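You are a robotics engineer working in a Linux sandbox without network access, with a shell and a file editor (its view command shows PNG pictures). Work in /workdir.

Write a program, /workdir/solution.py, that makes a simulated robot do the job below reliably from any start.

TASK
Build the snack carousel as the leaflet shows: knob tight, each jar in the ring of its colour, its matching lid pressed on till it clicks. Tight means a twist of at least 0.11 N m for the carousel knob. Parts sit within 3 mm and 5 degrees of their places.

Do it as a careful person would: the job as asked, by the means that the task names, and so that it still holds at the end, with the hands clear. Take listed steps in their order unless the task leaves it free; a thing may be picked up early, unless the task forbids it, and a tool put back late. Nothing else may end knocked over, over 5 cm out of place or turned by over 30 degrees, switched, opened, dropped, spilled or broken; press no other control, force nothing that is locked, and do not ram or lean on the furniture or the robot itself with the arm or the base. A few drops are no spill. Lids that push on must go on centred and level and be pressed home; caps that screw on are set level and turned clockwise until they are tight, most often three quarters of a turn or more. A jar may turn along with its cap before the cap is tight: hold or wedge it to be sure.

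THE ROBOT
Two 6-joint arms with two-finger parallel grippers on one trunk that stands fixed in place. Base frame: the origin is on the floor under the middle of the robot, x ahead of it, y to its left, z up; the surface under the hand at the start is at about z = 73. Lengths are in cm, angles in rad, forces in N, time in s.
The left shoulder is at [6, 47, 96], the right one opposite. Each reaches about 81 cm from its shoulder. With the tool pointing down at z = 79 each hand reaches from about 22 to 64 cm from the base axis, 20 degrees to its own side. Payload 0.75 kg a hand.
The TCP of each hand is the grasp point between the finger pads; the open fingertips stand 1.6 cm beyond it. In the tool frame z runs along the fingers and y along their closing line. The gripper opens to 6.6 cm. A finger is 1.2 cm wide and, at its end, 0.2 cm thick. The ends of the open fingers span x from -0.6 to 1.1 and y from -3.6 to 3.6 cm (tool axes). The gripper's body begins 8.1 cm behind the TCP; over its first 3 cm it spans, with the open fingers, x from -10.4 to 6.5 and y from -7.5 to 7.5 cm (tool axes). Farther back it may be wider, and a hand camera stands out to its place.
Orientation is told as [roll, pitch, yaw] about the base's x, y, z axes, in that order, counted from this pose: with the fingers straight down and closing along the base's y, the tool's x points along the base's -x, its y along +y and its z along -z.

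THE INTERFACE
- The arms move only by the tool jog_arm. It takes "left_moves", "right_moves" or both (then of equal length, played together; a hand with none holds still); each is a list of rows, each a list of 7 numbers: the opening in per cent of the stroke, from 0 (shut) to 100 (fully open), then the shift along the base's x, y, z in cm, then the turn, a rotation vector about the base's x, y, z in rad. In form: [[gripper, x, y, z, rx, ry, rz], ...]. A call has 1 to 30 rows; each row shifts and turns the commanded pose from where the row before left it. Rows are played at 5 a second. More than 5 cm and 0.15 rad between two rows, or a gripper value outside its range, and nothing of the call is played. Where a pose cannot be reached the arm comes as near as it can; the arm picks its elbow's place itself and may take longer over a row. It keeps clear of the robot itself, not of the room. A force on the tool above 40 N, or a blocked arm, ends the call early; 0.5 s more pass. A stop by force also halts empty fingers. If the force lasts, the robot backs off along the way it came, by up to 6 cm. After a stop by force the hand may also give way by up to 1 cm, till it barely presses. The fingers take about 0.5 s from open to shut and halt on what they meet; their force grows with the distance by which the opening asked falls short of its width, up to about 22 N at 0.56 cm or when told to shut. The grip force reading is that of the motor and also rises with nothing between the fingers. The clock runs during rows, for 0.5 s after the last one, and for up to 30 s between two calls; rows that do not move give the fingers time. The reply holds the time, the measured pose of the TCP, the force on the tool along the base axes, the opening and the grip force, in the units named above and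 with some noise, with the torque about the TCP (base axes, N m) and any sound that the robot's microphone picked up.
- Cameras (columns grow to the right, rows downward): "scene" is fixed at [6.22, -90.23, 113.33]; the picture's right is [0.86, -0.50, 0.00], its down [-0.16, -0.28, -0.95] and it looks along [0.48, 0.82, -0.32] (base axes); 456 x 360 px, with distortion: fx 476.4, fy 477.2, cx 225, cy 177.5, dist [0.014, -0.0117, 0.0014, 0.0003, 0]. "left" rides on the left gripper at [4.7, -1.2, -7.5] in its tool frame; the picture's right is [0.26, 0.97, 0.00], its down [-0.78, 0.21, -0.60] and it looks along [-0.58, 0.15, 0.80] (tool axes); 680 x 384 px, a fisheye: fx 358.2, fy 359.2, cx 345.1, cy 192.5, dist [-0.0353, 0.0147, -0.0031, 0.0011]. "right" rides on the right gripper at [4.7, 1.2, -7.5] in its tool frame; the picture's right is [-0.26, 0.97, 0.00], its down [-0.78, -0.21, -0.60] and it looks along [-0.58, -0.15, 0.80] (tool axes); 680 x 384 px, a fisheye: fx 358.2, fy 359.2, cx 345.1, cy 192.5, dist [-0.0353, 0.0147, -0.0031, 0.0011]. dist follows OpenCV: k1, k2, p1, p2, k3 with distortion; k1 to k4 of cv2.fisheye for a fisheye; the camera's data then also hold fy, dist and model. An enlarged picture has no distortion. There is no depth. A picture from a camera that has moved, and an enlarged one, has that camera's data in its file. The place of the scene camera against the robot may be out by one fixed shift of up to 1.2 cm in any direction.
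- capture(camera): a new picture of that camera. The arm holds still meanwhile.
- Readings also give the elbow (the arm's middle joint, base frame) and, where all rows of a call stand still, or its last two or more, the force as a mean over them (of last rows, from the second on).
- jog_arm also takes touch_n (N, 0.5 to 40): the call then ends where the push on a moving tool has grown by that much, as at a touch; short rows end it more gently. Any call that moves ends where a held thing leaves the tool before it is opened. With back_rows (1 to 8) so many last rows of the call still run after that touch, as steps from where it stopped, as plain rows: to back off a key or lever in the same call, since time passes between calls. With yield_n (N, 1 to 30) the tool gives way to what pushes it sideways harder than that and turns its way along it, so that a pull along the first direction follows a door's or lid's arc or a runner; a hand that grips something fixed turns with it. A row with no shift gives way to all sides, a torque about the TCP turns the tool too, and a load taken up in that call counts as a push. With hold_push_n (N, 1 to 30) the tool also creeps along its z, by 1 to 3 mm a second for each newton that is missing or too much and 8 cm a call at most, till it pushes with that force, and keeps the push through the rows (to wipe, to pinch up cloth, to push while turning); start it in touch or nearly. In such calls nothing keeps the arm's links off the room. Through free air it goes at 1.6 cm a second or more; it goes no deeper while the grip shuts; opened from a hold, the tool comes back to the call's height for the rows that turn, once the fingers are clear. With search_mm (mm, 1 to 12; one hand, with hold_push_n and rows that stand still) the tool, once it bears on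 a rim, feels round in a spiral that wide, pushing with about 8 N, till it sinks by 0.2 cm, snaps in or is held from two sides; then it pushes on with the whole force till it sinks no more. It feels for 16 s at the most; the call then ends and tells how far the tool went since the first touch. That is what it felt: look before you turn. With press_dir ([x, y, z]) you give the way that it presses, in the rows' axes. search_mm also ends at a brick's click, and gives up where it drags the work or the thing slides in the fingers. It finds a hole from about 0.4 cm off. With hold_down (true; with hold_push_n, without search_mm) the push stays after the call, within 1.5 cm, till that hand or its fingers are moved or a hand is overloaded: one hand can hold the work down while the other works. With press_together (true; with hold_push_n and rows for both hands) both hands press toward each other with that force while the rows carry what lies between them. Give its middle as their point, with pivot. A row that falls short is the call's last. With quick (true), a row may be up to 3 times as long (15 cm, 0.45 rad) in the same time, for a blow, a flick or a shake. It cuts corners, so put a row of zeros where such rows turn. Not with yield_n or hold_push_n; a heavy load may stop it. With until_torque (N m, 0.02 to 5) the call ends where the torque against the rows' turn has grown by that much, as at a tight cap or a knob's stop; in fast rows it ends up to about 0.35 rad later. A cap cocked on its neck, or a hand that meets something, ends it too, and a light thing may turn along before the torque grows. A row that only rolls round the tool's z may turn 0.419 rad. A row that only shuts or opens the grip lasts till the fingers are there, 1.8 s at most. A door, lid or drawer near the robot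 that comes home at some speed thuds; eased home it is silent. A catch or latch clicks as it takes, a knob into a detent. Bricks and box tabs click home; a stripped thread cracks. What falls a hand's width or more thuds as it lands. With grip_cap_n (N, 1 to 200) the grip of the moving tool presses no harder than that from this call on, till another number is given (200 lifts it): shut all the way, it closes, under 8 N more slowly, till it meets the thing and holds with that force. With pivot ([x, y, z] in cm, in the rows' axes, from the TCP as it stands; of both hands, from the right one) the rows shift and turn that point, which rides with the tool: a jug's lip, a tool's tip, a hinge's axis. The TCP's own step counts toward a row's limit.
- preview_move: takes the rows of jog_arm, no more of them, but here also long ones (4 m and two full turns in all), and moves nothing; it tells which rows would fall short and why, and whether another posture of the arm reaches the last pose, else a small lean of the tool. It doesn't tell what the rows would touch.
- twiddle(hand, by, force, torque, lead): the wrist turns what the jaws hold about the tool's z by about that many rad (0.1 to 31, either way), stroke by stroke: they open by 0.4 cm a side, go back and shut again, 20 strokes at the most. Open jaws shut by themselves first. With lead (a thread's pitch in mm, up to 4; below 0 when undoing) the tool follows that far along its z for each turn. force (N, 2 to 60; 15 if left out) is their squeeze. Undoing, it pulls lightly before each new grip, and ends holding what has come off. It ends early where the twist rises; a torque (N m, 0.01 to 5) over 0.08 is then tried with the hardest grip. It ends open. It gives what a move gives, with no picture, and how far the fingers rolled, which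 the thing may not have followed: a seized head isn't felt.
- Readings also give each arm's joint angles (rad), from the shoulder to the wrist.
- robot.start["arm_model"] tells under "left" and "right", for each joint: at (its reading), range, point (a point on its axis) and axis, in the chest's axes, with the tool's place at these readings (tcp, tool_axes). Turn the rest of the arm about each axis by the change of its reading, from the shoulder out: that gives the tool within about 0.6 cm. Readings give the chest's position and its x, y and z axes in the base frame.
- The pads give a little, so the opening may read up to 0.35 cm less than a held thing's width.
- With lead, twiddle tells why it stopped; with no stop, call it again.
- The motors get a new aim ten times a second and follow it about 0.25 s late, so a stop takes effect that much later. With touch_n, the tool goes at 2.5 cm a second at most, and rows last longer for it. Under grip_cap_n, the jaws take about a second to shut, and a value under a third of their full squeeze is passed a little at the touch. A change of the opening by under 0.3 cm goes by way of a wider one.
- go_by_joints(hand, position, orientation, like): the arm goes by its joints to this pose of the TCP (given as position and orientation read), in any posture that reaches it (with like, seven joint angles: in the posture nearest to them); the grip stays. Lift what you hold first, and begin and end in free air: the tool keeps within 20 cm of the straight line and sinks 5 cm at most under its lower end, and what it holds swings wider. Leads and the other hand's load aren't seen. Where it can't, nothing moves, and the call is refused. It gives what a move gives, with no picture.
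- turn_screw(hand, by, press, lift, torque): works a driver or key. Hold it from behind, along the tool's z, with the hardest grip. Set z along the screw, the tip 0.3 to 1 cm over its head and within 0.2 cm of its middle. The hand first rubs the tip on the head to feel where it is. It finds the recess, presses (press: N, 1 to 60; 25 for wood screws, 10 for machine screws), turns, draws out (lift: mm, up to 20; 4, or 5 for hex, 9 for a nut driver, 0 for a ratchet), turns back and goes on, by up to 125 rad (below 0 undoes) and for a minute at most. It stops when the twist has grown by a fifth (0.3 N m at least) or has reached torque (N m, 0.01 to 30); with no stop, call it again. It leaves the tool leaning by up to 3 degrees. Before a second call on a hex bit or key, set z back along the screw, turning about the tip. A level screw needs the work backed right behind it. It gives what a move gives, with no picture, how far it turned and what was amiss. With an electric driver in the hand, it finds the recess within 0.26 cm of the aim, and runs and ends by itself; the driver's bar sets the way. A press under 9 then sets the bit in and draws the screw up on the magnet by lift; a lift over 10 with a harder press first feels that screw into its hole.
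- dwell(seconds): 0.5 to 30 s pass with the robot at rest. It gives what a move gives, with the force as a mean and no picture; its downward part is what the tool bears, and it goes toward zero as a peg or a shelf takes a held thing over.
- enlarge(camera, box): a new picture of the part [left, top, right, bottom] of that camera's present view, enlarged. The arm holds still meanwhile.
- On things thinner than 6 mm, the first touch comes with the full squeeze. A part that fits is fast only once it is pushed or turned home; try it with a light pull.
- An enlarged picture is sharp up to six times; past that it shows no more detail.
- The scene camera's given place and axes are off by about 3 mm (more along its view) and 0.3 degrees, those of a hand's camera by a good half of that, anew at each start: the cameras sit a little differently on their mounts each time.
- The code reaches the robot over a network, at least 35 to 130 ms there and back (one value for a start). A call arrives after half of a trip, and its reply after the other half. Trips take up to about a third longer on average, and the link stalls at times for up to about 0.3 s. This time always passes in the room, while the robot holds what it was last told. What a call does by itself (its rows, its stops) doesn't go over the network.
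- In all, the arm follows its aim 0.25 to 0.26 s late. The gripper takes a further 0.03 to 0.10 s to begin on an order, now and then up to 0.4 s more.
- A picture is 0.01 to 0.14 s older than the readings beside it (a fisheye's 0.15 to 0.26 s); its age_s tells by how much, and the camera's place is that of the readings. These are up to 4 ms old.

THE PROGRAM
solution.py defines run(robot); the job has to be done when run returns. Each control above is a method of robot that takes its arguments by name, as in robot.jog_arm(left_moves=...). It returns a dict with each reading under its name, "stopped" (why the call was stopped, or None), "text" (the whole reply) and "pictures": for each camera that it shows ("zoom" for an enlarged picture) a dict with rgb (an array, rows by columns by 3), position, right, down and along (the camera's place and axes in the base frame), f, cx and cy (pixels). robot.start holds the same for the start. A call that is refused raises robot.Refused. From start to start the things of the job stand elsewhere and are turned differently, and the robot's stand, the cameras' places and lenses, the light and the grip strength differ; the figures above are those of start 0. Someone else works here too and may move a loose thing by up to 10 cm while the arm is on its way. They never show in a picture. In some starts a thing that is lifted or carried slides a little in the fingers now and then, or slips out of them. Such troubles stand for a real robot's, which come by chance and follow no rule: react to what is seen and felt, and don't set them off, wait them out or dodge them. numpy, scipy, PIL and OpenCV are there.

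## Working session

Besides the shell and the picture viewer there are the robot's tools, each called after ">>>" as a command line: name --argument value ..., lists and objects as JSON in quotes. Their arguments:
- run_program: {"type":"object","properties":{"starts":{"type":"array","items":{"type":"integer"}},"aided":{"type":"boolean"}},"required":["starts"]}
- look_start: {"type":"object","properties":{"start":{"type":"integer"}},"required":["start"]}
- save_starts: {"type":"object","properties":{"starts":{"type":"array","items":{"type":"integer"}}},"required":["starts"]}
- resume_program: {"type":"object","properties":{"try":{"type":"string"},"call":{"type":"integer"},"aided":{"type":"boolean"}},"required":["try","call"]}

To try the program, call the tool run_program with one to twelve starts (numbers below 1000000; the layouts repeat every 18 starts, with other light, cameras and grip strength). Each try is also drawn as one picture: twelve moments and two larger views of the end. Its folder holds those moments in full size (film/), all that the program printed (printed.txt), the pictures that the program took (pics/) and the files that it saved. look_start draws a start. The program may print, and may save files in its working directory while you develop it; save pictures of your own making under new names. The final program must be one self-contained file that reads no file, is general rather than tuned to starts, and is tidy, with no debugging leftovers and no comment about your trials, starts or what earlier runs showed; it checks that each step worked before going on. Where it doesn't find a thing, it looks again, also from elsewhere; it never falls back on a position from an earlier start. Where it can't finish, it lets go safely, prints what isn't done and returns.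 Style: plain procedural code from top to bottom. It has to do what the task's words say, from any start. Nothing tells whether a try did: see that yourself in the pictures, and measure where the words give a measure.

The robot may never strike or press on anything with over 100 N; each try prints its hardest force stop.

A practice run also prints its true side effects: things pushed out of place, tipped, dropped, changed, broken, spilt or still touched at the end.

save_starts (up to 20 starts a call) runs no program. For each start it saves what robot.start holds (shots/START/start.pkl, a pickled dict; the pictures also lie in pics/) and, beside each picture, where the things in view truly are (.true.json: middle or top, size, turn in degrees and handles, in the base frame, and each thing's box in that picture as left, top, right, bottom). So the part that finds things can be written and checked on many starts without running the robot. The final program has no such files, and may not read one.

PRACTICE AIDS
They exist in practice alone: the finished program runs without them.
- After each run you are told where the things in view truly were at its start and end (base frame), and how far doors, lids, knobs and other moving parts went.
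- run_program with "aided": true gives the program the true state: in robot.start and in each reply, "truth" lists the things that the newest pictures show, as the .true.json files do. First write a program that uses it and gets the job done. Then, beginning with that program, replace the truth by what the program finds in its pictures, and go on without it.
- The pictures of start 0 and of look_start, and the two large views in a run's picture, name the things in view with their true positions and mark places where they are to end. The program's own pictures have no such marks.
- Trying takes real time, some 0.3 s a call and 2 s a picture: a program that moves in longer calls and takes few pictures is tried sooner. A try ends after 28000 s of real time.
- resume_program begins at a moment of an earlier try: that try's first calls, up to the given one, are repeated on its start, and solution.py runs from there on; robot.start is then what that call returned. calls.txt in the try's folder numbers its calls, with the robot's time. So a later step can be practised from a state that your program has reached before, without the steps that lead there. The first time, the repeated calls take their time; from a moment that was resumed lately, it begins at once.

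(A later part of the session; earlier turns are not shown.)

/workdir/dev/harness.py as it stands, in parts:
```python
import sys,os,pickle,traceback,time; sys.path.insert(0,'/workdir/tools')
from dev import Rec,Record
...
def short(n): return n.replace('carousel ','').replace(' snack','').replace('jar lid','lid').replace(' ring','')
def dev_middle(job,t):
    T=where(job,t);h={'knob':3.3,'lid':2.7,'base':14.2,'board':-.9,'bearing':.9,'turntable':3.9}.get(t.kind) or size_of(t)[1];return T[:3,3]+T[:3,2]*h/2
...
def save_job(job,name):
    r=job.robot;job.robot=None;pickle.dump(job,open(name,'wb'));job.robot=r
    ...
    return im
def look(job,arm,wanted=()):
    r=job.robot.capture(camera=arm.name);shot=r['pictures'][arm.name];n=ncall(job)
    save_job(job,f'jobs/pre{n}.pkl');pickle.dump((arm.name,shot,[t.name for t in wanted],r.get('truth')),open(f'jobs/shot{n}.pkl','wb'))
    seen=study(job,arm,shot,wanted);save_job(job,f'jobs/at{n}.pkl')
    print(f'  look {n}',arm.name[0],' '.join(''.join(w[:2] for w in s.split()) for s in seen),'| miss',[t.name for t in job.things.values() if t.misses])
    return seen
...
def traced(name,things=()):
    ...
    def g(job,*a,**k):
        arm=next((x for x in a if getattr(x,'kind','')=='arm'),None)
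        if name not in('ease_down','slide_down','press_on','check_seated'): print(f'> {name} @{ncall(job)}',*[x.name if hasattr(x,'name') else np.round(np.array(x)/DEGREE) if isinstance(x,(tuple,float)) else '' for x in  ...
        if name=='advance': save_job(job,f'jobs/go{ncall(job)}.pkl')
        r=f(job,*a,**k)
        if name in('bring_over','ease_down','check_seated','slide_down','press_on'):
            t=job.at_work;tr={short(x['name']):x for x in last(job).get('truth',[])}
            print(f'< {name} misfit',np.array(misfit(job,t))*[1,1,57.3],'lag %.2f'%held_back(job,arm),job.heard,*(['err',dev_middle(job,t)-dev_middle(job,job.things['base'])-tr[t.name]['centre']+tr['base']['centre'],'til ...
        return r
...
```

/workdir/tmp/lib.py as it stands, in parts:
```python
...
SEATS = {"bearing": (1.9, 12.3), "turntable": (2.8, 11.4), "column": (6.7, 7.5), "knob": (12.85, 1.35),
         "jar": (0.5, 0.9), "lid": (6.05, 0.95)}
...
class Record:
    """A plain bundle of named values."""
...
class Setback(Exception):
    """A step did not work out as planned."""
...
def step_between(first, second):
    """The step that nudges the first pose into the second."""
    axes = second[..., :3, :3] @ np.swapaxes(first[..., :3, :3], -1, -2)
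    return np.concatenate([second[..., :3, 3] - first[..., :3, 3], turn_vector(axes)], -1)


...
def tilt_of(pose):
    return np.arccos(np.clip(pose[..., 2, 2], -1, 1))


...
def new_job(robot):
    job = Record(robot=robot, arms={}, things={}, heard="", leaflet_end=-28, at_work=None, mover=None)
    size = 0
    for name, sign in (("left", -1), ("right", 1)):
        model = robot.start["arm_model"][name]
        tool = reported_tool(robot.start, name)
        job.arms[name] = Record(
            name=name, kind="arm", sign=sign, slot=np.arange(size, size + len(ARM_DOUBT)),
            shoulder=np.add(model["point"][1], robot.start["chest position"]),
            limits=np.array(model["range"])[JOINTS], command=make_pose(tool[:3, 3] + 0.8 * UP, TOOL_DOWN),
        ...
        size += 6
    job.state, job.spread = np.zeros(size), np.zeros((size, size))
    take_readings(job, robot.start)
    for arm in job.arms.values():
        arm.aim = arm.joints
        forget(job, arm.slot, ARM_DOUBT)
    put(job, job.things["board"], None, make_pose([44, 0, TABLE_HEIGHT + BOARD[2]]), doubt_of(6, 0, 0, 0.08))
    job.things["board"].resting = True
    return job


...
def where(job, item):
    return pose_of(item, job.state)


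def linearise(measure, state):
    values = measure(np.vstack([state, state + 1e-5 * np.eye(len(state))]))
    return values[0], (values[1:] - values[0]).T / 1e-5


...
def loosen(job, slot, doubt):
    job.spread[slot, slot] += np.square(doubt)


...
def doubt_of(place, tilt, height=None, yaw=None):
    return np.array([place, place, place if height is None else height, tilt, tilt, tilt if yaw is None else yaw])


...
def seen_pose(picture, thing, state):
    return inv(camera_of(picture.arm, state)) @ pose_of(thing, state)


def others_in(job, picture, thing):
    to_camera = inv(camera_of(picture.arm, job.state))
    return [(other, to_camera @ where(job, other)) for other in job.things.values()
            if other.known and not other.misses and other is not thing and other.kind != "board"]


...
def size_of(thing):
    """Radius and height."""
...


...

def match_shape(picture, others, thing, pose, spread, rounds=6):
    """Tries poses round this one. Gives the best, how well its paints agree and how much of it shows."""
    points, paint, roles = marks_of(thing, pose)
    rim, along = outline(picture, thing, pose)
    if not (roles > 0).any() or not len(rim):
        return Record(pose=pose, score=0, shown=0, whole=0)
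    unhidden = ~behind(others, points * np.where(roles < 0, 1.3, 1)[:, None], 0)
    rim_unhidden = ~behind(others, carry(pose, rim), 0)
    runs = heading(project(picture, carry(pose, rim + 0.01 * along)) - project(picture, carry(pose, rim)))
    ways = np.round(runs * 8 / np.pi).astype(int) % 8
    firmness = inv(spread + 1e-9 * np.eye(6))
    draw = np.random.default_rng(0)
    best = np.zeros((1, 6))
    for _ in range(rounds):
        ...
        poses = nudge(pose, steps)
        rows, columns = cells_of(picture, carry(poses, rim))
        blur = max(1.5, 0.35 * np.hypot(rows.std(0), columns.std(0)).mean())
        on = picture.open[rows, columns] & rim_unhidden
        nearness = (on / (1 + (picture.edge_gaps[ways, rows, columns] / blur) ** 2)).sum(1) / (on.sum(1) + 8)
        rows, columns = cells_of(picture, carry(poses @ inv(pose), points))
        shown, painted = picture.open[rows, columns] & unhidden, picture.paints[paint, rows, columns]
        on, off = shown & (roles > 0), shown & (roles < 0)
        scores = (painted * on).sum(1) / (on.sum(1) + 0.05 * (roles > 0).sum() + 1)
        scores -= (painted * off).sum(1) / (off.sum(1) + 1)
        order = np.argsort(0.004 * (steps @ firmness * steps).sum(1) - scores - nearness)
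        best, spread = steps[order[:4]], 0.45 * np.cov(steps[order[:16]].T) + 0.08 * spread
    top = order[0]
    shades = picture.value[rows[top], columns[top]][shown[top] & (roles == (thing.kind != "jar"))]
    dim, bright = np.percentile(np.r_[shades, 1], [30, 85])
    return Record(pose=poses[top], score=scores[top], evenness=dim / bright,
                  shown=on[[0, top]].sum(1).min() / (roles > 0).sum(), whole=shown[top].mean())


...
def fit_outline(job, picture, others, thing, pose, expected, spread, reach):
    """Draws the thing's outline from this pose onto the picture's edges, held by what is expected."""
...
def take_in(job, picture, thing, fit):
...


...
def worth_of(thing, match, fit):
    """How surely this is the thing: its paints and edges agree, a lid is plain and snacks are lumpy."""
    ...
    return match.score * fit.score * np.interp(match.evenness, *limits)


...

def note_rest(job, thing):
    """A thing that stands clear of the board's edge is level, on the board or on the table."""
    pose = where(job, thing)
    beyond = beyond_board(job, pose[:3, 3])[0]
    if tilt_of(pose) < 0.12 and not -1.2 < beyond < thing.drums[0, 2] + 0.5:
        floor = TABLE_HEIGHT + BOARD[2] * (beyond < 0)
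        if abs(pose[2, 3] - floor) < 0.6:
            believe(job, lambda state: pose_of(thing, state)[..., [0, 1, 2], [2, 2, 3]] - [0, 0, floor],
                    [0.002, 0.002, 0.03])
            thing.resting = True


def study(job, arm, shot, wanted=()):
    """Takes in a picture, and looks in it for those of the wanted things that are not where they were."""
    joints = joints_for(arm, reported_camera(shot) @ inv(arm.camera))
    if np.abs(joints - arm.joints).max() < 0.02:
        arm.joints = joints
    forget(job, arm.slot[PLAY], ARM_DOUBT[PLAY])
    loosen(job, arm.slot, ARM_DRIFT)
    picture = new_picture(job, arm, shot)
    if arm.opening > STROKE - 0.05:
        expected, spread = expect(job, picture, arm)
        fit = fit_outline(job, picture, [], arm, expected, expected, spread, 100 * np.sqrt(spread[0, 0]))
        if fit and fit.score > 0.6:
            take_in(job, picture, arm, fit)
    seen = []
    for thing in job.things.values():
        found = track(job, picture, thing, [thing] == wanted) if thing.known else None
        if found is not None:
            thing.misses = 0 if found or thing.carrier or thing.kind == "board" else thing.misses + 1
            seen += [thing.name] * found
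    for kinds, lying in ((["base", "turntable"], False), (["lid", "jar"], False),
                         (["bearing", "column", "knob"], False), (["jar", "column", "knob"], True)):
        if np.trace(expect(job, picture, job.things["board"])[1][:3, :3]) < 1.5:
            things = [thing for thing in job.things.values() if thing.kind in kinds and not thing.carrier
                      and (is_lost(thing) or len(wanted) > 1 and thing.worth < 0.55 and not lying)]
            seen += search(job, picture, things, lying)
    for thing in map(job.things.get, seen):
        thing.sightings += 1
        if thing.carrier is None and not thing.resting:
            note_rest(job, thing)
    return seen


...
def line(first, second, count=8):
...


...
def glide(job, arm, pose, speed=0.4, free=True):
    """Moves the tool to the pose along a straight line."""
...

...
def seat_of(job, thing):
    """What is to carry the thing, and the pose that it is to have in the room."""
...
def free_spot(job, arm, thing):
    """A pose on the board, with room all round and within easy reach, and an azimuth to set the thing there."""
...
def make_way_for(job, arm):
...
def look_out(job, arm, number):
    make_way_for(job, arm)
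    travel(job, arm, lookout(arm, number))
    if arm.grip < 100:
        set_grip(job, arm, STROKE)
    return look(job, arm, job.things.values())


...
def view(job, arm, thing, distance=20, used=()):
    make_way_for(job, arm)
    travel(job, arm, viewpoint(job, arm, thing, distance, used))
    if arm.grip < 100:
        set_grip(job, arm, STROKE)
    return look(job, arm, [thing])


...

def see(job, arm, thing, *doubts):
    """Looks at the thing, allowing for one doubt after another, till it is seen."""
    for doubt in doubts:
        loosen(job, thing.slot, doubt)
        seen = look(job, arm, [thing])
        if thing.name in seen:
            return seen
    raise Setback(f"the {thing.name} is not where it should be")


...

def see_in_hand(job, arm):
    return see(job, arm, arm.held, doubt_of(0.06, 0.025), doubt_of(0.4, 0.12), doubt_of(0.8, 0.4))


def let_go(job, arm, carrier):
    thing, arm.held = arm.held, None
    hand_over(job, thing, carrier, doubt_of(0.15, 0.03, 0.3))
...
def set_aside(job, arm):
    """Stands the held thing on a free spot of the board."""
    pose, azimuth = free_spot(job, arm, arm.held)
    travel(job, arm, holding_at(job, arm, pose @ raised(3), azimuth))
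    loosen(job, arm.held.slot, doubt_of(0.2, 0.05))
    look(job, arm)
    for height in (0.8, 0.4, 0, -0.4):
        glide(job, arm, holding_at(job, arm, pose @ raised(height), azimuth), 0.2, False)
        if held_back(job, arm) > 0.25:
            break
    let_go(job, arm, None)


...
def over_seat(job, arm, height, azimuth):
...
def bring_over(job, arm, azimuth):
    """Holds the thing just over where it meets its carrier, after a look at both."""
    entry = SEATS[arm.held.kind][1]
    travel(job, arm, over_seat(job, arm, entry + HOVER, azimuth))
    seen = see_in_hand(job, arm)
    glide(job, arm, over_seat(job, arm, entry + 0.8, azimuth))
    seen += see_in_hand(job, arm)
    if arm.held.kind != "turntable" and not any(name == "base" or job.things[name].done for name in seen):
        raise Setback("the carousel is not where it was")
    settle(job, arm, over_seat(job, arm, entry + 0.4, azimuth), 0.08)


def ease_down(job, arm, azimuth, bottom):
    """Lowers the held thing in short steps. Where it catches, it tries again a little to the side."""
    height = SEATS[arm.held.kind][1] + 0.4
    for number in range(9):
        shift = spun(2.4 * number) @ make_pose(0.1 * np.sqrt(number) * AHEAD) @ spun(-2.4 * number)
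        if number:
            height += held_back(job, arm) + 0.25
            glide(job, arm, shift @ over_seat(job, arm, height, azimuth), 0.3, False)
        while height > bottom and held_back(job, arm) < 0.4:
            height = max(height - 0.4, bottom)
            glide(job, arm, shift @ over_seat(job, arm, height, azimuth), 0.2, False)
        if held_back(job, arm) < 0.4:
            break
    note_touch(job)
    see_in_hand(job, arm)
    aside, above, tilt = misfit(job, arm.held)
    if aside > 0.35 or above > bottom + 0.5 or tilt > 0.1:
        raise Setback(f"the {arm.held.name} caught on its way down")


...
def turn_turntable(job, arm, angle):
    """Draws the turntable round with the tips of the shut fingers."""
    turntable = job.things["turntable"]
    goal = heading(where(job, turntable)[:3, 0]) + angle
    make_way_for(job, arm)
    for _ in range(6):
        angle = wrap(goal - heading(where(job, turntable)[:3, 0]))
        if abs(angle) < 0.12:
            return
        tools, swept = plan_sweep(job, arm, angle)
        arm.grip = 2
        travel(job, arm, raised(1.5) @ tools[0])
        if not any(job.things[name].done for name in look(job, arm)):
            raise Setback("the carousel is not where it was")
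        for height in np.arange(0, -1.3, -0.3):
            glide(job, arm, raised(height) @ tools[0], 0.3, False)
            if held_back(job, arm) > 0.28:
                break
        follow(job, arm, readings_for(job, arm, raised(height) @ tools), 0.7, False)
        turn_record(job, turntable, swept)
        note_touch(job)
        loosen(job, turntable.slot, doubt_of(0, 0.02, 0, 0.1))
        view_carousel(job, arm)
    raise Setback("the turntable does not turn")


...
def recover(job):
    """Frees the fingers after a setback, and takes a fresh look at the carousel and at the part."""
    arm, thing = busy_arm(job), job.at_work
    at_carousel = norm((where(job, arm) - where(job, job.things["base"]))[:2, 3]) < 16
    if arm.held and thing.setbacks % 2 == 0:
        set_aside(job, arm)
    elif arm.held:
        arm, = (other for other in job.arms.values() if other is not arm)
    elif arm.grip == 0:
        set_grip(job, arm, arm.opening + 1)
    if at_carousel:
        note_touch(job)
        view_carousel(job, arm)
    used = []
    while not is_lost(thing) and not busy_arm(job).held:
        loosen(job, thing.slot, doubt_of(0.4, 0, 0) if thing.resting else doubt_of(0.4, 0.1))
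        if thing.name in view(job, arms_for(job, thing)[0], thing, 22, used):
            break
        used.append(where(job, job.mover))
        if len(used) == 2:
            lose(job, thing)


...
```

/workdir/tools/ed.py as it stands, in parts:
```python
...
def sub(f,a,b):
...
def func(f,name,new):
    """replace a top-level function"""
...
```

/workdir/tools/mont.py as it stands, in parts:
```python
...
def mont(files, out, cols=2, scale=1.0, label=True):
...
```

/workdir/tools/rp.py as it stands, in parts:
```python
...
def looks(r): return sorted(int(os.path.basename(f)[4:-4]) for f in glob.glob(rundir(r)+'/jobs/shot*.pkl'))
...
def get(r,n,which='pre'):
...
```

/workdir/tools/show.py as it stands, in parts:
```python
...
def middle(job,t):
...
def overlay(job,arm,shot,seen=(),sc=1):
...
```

View /workdir/tmp/a.png

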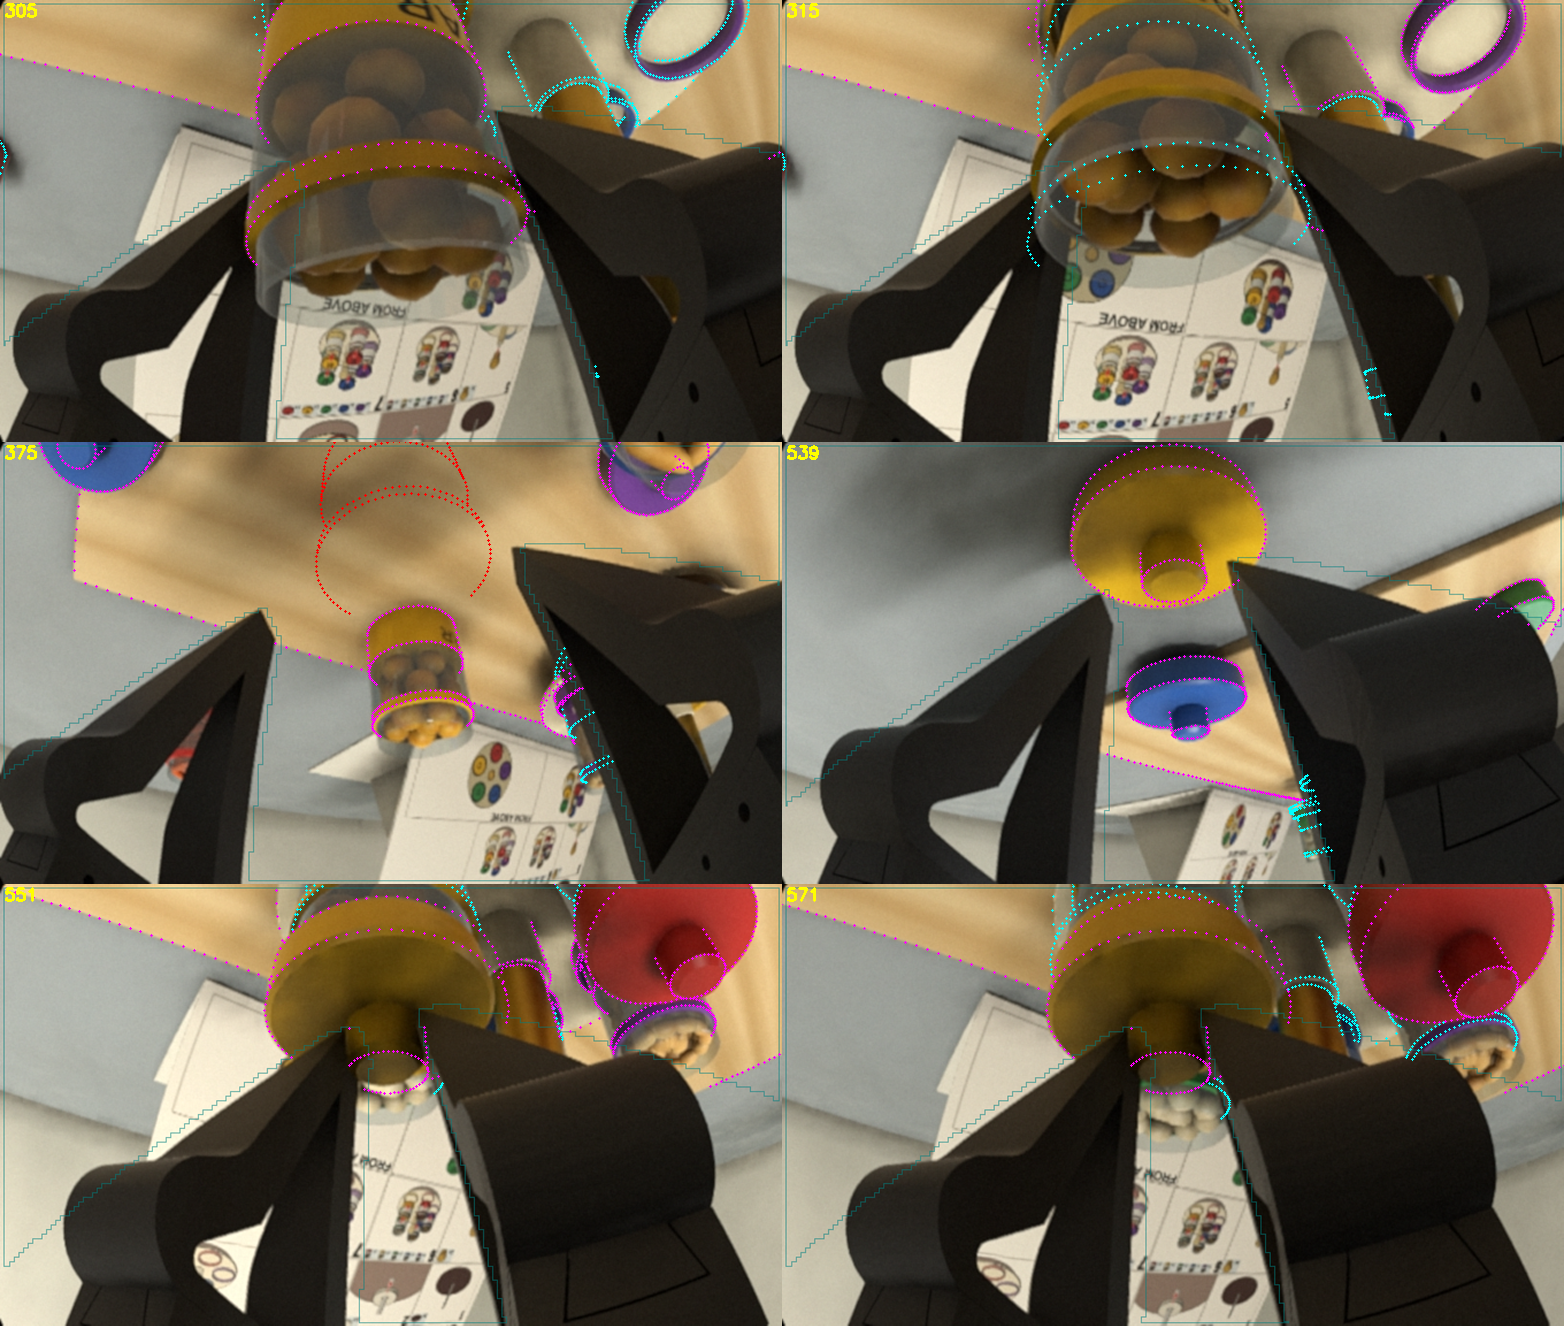

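```bash
cd /workdir; cp tmp/lib.py tmp/lib_old.py; cat > tmp/e.py <<'EOF'
import sys; sys.path.insert(0,'/workdir/tools')
from ed import *
f='src/04_vision.py'
sub(f,'def match_shape(picture, others, thing, pose, spread, rounds=6):','def match_shape(picture, others, thing, pose, spread, rounds=6, paint_weight=1.0):')
sub(f,'Record(pose=pose, score=0, shown=0, whole=0)','Record(pose=pose, score=0, cover=0, shown=0, whole=0)')
sub(f,'''        scores = (painted * on).sum(1) / (on.sum(1) + 0.05 * (roles > 0).sum() + 1)
        scores -= (painted''','''        covers = (painted * on).sum(1) / (on.sum(1) + 0.05 * (roles > 0).sum() + 1)
        scores = covers - (painted''')
sub(f,'.sum(1) - scores - nearness)','.sum(1) - paint_weight * scores - nearness)')
sub(f,'score=scores[top], evenness','score=scores[top], cover=covers[top], evenness')
func(f,'expect','''
def expect(job, picture, thing, doubt=0.0):
    """Where the camera should see the thing, and the covariance of that, with this doubt added."""
    pose = seen_pose(picture, thing, job.state)
    slope = linearise(lambda state: step_between(pose, seen_pose(picture, thing, state)), job.state)[1]
    added = slope[:, thing.slot] * doubt
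    return pose, slope @ job.spread @ slope.T + added @ added.T
''')
f='src/04b_finding.py'
func(f,'track','''
def fit_near(job, picture, thing, doubt, paint_weight, wanted):
    """Fits a known thing near where it should be. Gives the match and the fit, each None if there is none."""
    expected, spread = expect(job, picture, thing, doubt)
    unsure, small = np.sqrt(np.trace(spread[:3, :3])), size_of(thing)[0] < 5
    if unsure > 2 and not (thing.kind == "board" or wanted and thing.carrier) or (
            small and expected[2, 3] < 0.2 * norm(expected[:3, 3])):
        return None, None
    others = others_in(job, picture, thing)
    match = match_shape(picture, others, thing, expected, 2 * spread + np.diag(doubt_of(0.07, 0.003) ** 2),
                        9 if unsure > 0.7 or wanted else 6, paint_weight)
    by_edges = match.shown < 0.25
    if by_edges and thing is not picture.arm.held and (unsure > 0.7 or small and not wanted):
        return None, None
    fit = fit_outline(job, picture, others, thing, match.pose, expected, spread, 12 if unsure > 2 else 4)
    painted = match.score > 0.2 or wanted and match.cover > 0.6
    if not fit or fit.surprise > 30 or fit.score < (0.42 if by_edges else 0.3 if painted else 0.55 if wanted else 1):
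        return match, None
    fit.doubt, fit.match = doubt, match
    return match, fit


def track(job, picture, thing, doubts=()):
    """Finds a known thing again, with the best of these doubts. Tells whether it did; None if it is out of view."""
    close = thing.carrier is not None and norm(seen_pose(picture, thing, job.state)[:3, 3]) < 20
    tries = [fit_near(job, picture, thing, doubt, weight, bool(doubts))
             for doubt in doubts or [0.0] for weight in ([1, 0.25] if doubts or close else [1])]
    fits = [fit for _, fit in tries if fit]
    if not fits:
        match = tries[0][0]
        return False if match and (min(match.shown, match.whole) > 0.7 or doubts and match.shown > 0.25) else None
    fit = max(fits, key=lambda fit: fit.score + 0.3 * fit.match.cover - 0.003 * fit.surprise - 0.07 * norm(fit.doubt))
    loosen(job, thing.slot, fit.doubt)
    take_in(job, picture, thing, fit)
    if fit.match.whole > 0.75:
        thing.worth = max(thing.worth, worth_of(thing, fit.match, fit))
    return True
''')
sub(f,'''def study(job, arm, shot, wanted=()):
    """Takes in a picture, and looks in it for those of the wanted things that are not where they were."""''','''def study(job, arm, shot, wanted=None, doubts=(0.0,)):
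    """Takes in a picture: tracks the known things, the wanted one most keenly, and searches for the lost ones."""''')
sub(f,'''    for thing in job.things.values():
        found = track(job, picture, thing, [thing] == wanted) if thing.known else None''','''    for thing in sorted(job.things.values(), key=lambda thing: thing is not arm.held):
        found = track(job, picture, thing, doubts if thing is wanted else ()) if thing.known else None''')
sub(f,'len(wanted) > 1 and thing.worth','job.surveying and thing.worth')
func(f,'look','''
def look(job, arm, wanted=None, doubts=(0.0,)):
    """Takes a picture with this hand's camera. Gives the names of the things seen."""
    return study(job, arm, job.robot.capture(camera=arm.name)["pictures"][arm.name], wanted, doubts)
''')
sub(f,'''            note_rest(job, thing)
    return seen''','''            note_rest(job, thing)
    job.carousel_seen = any(name == "base" or job.things[name].done for name in seen)
    return seen''')
sub('src/03_filter.py','at_work=None, mover=None)','at_work=None, mover=None,\n                 surveying=False, carousel_seen=False)')
f='src/07_skills.py'
sub(f,'''    return look(job, arm, job.things.values())''','''    job.surveying = True
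    look(job, arm)
    job.surveying = False''')
s=open('/workdir/'+f).read().replace('look(job, arm, [thing])','look(job, arm, thing)');open('/workdir/'+f,'w').write(s)
func(f,'see','''
def see(job, arm, thing, *doubts):
    """Looks at the thing, allowing for each of these doubts about where it is."""
    if thing.name not in look(job, arm, thing, doubts):
        raise Setback(f"the {thing.name} is not where it should be")
''')
func(f,'see_in_hand','''
def see_in_hand(job, arm):
    """Between the fingers a thing may slide or swing, but hardly move along their closing line."""
    see(job, arm, arm.held, *[np.array([slide, 0.03, slide, 0.01 + swing / 8, swing, 0.01 + swing / 8])
                              for slide, swing in ((0.06, 0.02), (0.3, 0.15), (0.8, 0.04), (0.8, 0.35))])
''')
sub(f,'''    seen = see_in_hand(job, arm)
    glide(job, arm, over_seat(job, arm, entry + 0.8, azimuth))
    seen += see_in_hand(job, arm)
    if arm.held.kind != "turntable" and not any(name == "base" or job.things[name].done for name in seen):''','''    see_in_hand(job, arm)
    in_sight = job.carousel_seen or arm.held.kind == "turntable"
    glide(job, arm, over_seat(job, arm, entry + 0.8, azimuth))
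    see_in_hand(job, arm)
    if not (in_sight or job.carousel_seen):''')
sub(f,'''    entry = SEATS[arm.held.kind][1]
''','''    entry = SEATS[arm.held.kind][1]
    make_way_for(job, arm)
''')
sub(f,'''    pose, azimuth = free_spot(job, arm, arm.held)
''','''    pose, azimuth = free_spot(job, arm, arm.held)
    make_way_for(job, arm)
''')
sub(f,'''        if not any(job.things[name].done for name in look(job, arm)):
            raise Setback("the carousel is not where it was")
''','''        look(job, arm)
''')
sub(f,'    if at_carousel:','    if at_carousel and not job.carousel_seen:')
sub(f,'or tilt > 0.1:','or tilt > (0.35 if arm.held.kind == "bearing" else 0.1):')
f='dev/harness.py'
sub(f,'def look(job,arm,wanted=()):','def look(job,arm,wanted=None,doubts=(0.0,)):')
sub(f,"[t.name for t in wanted],r.get","[wanted.name] if wanted else [],r.get")
sub(f,"    save_job(job,f'jobs/pre{n}.pkl');","    job.doubts=doubts;save_job(job,f'jobs/pre{n}.pkl');")
sub(f,'study(job,arm,shot,wanted);','study(job,arm,shot,wanted,doubts);')
sub(f,"""*(['err',dev_middle(job,t)-dev_middle(job,job.things['base'])-tr[t.name]['centre']+tr['base']['centre'],'tilt',tr[t.name]['tilt']] if t.name in tr and 'base' in tr else []))""","""*(['err',dev_middle(job,t)-dev_middle(job,c)-tr[t.name]['centre']+tr[c.name]['centre'],'tilt',tr[t.name]['tilt']] if t.name in tr and c.name in tr else []))""")
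sub(f,"t=job.at_work;tr=","t=job.at_work;c=seat_of(job,t)[0];tr=")
sub('tools/rp.py',"    return job\n","    job.__dict__.setdefault('surveying',False)\n    return job\n")
EOF
python3 tmp/e.py; python3 tools/build.py lib; cd tools; cat > held_test.py <<'EOF'
"""held_test.py run [calls]: re-run the in-hand tracking on saved pictures"""
from rp import *
HD=[np.array([s,.03,s,.01+w/8,w,.01+w/8]) for s,w in ((.06,.02),(.3,.15),(.8,.04),(.8,.35))]
F=[];fn=lib.fit_near
def spy(job,pic,t,*a):
    m,f=fn(job,pic,t,*a);F.append((t.name,m,f));return m,f
lib.fit_near=spy
r=sys.argv[1];L=looks(r);ims=[]
for n in [int(a) for a in sys.argv[2:]] or L:
    if n-1 in L and not sys.argv[2:]: continue
    job,arm,shot,w,tr=get(r,n)
    if not arm.held or w!=[arm.held]: continue
    t=arm.held;F.clear();before=inv(where(job,arm))@where(job,t);t0=time.time();seen=study(job,arm,shot,t,HD);TT={short(x['name']):x for x in tr};c=seat_of(job,t)[0]
    st=step_between(before,inv(where(job,arm))@where(job,t))*[1,1,1,57,57,57]
    print(n,t.name,'OK' if t.name in seen else 'MISS','' if job.carousel_seen else 'nocar',' '.join('%.2f'%f.score if f else '-' for k,m,f in F if k==t.name),'step',st.round(1),'err',(middle(job,t)-middle(job,c)-TT[t.name]['centre']+TT[c.name]['centre']) if c.name in TT else '','tilt %.0f/%d'%(tilt_of(where(job,t))*57,TT[t.name]['tilt']))
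    if sys.argv[2:]: ims.append(overlay(job,arm,shot,seen,1.15))
if ims: mont(ims,'/workdir/tmp/a.png',2,1)
EOF
export OMP_NUM_THREADS=1; (python3 held_test.py 021_start3; python3 held_test.py 021_start2) > ../tmp/o1.txt 2>&1 & python3 held_test.py 021_start12 > ../tmp/o2.txt 2>&1; wait; cat ../tmp/o1.txt ../tmp/o2.txt | tr -s ' '
```

```text
33 bearing OK 0.55 0.55 0.56 0.56 0.56 0.56 0.56 0.56 step [ 0. -0.1 -0.1 -0.1 -0.1 0.1] err [ 0.06 -0.06 -0.02] tilt 0/1
37 bearing OK 0.51 0.51 0.51 0.51 0.51 0.51 0.51 0.51 step [-0. -0. -0. 0. -0.4 0. ] err [0.07 0.03 0.08] tilt 0/1
48 bearing OK 0.48 0.48 0.56 0.56 0.53 0.52 0.56 0.56 step [ 0.1 -0. -0.1 -2.7 8.2 -4.7] err [0. 0. 0.08] tilt 8/9
54 bearing OK 0.44 0.45 0.45 0.45 0.42 0.45 0.45 0.45 step [-0. 0. 0. -0.4 -1.4 0. ] err [ 0.03 -0.03 0.03] tilt 1/1
58 bearing OK - - - 0.40 0.40 0.49 - 0.32 step [ 1.1 -0. 0.9 4. 3.1 1.5] err [0.84 1.75 0.73] tilt 3/5
35 bearing OK 0.53 0.54 0.55 0.54 0.54 0.54 0.55 0.54 step [ 0. 0.1 -0.1 -0.1 -0.2 0. ] err [0.1 0.09 0.04] tilt 0/0
30 bearing OK 0.73 0.73 0.74 0.73 0.73 0.73 0.73 0.74 step [ 0. -0.1 -0. 0.2 -0.4 -0.1] err [ 0.04 -0.01 -0.05] tilt 0/1
32 bearing OK 0.71 0.71 0.72 0.71 0.71 0.71 0.71 0.72 step [-0. -0. 0. 0.1 -0. -0. ] err [ 0.09 -0. 0.01] tilt 0/1
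43 bearing OK 0.75 0.75 0.75 0.75 0.76 0.76 0.76 0.76 step [ 0. 0. -0. 0. 0.1 -0. ] err [-0.05 -0.01 -0.02] tilt 0/1
60 turntable OK nocar 0.69 0.69 0.69 0.69 0.69 0.69 0.69 0.69 step [-0.1 -0.1 -0.1 -0. -0.3 0.1] err [-0.04 0.17 0.06] tilt 0/0
62 turntable OK nocar 0.68 0.69 0.69 0.69 0.69 0.69 0.69 0.69 step [ 0. -0. -0. 0. -0. 0.] err [-0.11 0.16 0.08] tilt 1/1
78 turntable OK nocar 0.70 0.70 0.71 0.71 0.71 0.71 0.71 0.71 step [ 0.1 -0. -0.1 -0. 2.9 -0.5] err [-0.09 0.1 -0.02] tilt 2/2
95 column OK 0.83 0.83 0.83 0.83 0.83 0.83 0.83 0.83 step [-0. 0. -0.1 -0.2 -0.1 0.1] err [ 0.1 0.01 -0.05] tilt 0/1
97 column OK 0.84 0.84 0.84 0.84 0.84 0.84 0.84 0.84 step [-0. -0. -0. -0. -0.1 0. ] err [ 0.02 0.03 -0.01] tilt 0/1
113 column OK 0.79 0.79 0.80 0.80 0.80 0.80 0.80 0.80 step [ 0.1 -0. -0. 0.4 1.6 -0.2] err [0.04 0.06 0.03] tilt 1/1
129 knob OK 0.64 0.64 0.64 0.64 0.64 0.64 0.64 0.64 step [-0. -0.1 -0. -0.3 0.4 0.1] err [-0.04 0.1 0.01] tilt 1/1
131 knob OK 0.67 0.67 0.67 0.67 0.67 0.67 0.67 0.67 step [ 0. -0. -0. 0.1 0.1 -0. ] err [-0.05 0.1 0. ] tilt 0/0
137 knob OK 0.70 0.70 0.70 0.70 0.69 0.70 0.70 0.70 step [ 0. -0. -0. 0.1 0.4 -0.1] err [-0.04 0.04 0.07] tilt 0/0
305 yellow jar OK 0.60 0.60 0.63 0.63 0.63 0.63 0.62 0.63 step [-0.3 -0.3 -0.1 0.1 -2.4 -0.1] err [ 0.08 0.44 -0.03] tilt 1/1
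307 yellow jar OK nocar 0.61 0.61 0.61 0.61 0.59 0.61 0.61 0.61 step [-0. -0. -0. 0.1 -0.4 -0.1] err [ 0.12 0.42 -0.11] tilt 2/2
315 yellow jar OK - - 0.31 - 0.41 0.44 0.53 0.43 step [-0.1 -0. 1.4 0.1 -7.8 0. ] err [ 0.11 0.27 -0.01] tilt 6/6
345 purple jar OK 0.55 0.55 0.54 0.56 0.55 0.54 0.55 0.54 step [-0.1 -0.3 -0.1 -0.4 0.7 0.2] err [-0.08 0.06 0.2 ] tilt 2/2
347 purple jar OK 0.58 0.58 0.58 0.58 0.58 0.58 0.57 0.58 step [ 0. -0. -0. 0.1 0.4 -0.1] err [-0.05 -0.03 0.17] tilt 2/2
356 purple jar OK 0.49 0.49 0.49 0.49 0.48 0.49 0.49 0.49 step [ 0. -0. -0. -0. 0.1 -0. ] err [-0.01 -0.03 0.23] tilt 1/1
386 blue jar OK 0.55 0.55 0.55 0.55 0.55 0.55 0.55 0.55 step [-0. -0.2 -0.1 -0.1 0.4 0.1] err [-0.03 -0.02 0.2 ] tilt 2/2
388 blue jar OK 0.54 0.54 0.54 0.54 0.54 0.54 0.54 0.54 step [ 0. -0. -0. 0.1 0. -0. ] err [-0.07 -0.08 0.18] tilt 2/2
394 blue jar OK 0.47 0.47 0.47 0.45 0.47 0.46 0.47 0.45 step [ 0. 0. -0. 0. 0.1 -0. ] err [-0.14 -0.07 0.17] tilt 2/2
414 green jar OK 0.53 0.53 0.53 0.53 0.53 0.53 0.53 0.53 step [-0.1 -0.1 -0.1 -0.1 0. 0. ] err [-0.07 -0.03 0.12] tilt 2/2
416 green jar OK 0.57 0.57 0.57 0.57 0.57 0.56 0.57 0.57 step [ 0. -0. -0. 0.2 0.1 -0. ] err [-0.09 -0.06 0.1 ] tilt 2/2
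423 green jar OK 0.43 0.43 0.42 0.42 0.42 0.42 0.42 0.42 step [ 0. 0. -0. 0. 0.2 -0. ] err [-0.11 -0.04 0.12] tilt 1/2
449 yellow jar OK 0.63 0.63 0.63 0.63 0.63 0.64 0.64 0.63 step [-0.1 -0.1 -0.1 -0.2 -0.1 0.2] err [-0.04 -0.01 0.12] tilt 1/1
451 yellow jar OK 0.62 0.63 0.62 0.62 0.62 0.62 0.62 0.62 step [-0. -0. -0. -0. -0.2 -0. ] err [-0.05 -0.01 0.1 ] tilt 1/1
460 yellow jar OK 0.58 0.58 0.58 0.58 0.58 0.58 0.58 0.58 step [-0. 0. -0. -0. -0.1 0. ] err [ 0.01 -0. 0.16] tilt 2/2
491 red jar OK 0.51 0.51 0.53 0.53 0.53 0.53 0.46 0.51 step [-0.2 -0.2 0. 0.1 -1.7 -0. ] err [-0.06 -0.04 0.05] tilt 2/2
493 red jar OK 0.54 0.54 0.52 0.54 0.53 0.54 0.53 0.53 step [-0. -0. -0. 0.1 -0.1 -0. ] err [-0.02 -0.03 0.09] tilt 2/2
499 red jar OK 0.52 0.51 0.52 0.51 0.52 0.51 0.52 0.52 step [-0. -0. -0. 0.1 -0.1 -0. ] err [-0.02 -0.01 0.01] tilt 2/2
515 red lid OK 0.58 0.57 0.58 0.59 0.58 0.58 0.59 0.58 step [-0.4 -0.3 0.1 -1.2 0.5 0.8] err [ 0.05 0.05 -0.02] tilt 2/2
517 red lid OK 0.62 0.63 0.63 0.63 0.63 0.63 0.63 0.63 step [-0. -0. 0. 0.3 -0.4 -0.1] err [0.11 0.05 0.03] tilt 2/2
526 red lid OK 0.50 0.50 0.50 0.50 0.50 0.50 0.50 0.51 step [-0. -0. 0. 0.2 -0.3 -0.1] err [-0.14 -0.01 0.01] tilt 2/2
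548 yellow lid OK 0.38 0.37 0.38 0.36 0.41 0.33 0.42 0.58 step [-0.5 -0.5 0.2 -1.2 -0.6 0.5] err [ 0.05 -0.14 -0.02] tilt 1/2
551 yellow lid OK 0.43 0.43 0.43 0.41 0.43 0.46 0.43 0.54 step [-0.1 -0.2 0.5 2. -1.7 -0.8] err [ 0. -0.09 0. ] tilt 4/7
571 yellow lid OK - - - - 0.30 0.33 0.30 - step [ 0.1 -0.1 0.3 0.8 2. -0.6] err [-0.33 0.12 0.26] tilt 3/7
576 yellow lid OK 0.44 0.48 0.45 0.45 0.46 0.46 0.48 0.49 step [ 0. -0. -0. 0.3 0.8 -0.2] err [-0.36 -0.11 0.4 ] tilt 2/7
578 yellow lid OK 0.43 0.43 0.44 0.42 0.45 0.45 0.45 0.47 step [ 0. -0. 0. -0.1 0.4 -0. ] err [-0.35 -0.11 0.46] tilt 2/7
593 yellow lid OK 0.39 0.41 0.37 0.39 0.37 0.42 0.43 0.40 step [-0. 0. -0. 0. -0.2 -0. ] err [-0.4 0.09 0.56] tilt 2/7
634 purple lid OK 0.52 0.53 0.40 0.57 0.57 0.57 0.58 0.58 step [-0.4 -0.4 0.1 -0.2 0.4 0.1] err [ 0.01 -0.07 0.02] tilt 2/3
636 purple lid OK 0.48 0.48 0.49 0.49 0.49 0.49 0.49 0.49 step [-0. -0. 0.1 0.6 -0.4 -0.2] err [ 0.03 -0.02 0.05] tilt 2/2
645 purple lid OK 0.45 0.45 0.45 0.45 0.45 0.45 0.45 0.45 step [-0. -0. 0. 0.3 -0.4 -0.1] err [-0.07 -0.1 0.03] tilt 2/2
671 blue lid OK 0.48 0.48 0.54 0.54 0.55 0.55 0.52 0.50 step [-0.4 -0.4 0.3 -0.2 0.9 0.2] err [ 0.02 0.07 -0.03] tilt 2/2
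673 blue lid OK 0.53 0.53 0.56 0.56 0.56 0.57 0.56 0.56 step [-0.1 -0. 0.2 0.4 -0.9 -0.2] err [ 0.02 0.03 -0.01] tilt 1/1
681 blue lid OK 0.50 0.50 0.50 0.50 0.50 0.50 0.50 0.50 step [-0. 0. 0.1 0.1 -0.2 -0. ] err [-0.04 -0.03 0.03] tilt 2/1
722 green lid OK 0.55 0.55 0.50 0.57 0.57 0.57 0.56 0.57 step [-0.1 -0.4 0.1 -0.4 0.7 0.3] err [ 0.15 0.1 -0.08] tilt 2/2
724 green lid OK 0.54 0.53 0.54 0.53 0.53 0.53 0.53 0.53 step [-0. -0. 0. 0.3 -0.5 -0.2] err [ 0.1 0.1 -0.08] tilt 1/1
756 green lid OK 0.54 0.54 0.54 0.55 0.55 0.54 0.55 0.55 step [ 0. -0. 0. 0.1 0.1 -0. ] err [-0.04 0.2 -0.05] tilt 1/1
803 yellow lid OK 0.56 0.56 0.57 0.57 0.57 0.56 0.57 0.57 step [-0.2 -0. 0.1 -0.4 -0. 0.2] err [-0.04 0.09 0.04] tilt 2/2
805 yellow lid OK 0.57 0.57 0.57 0.57 0.57 0.57 0.57 0.57 step [-0. -0. 0. 0. -0.3 -0. ] err [-0.01 0.07 0.09] tilt 2/2
814 yellow lid OK 0.46 0.45 0.47 0.45 0.45 0.46 0.45 0.46 step [-0. 0. 0. -0.1 -0.2 0. ] err [-0.09 -0.05 0.02] tilt 2/2
836 green lid OK - 0.38 0.55 0.55 0.56 0.57 0.56 0.36 step [-0.5 -0.5 0.2 -1.2 -0.3 0.6] err [-0.03 0.02 0.01] tilt 1/2
838 green lid OK 0.42 0.42 0.56 0.56 0.56 0.56 0.43 0.57 step [-0.2 -0.2 0.3 0.4 -2.3 -0.2] err [-0.04 -0.01 -0.01] tilt 2/3
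850 green lid OK 0.40 0.40 0.46 0.46 0.45 0.45 0.47 0.47 step [-0.1 -0.1 0.2 1.4 -1.1 -0.5] err [-0.08 0.01 0.09] tilt 3/4
```

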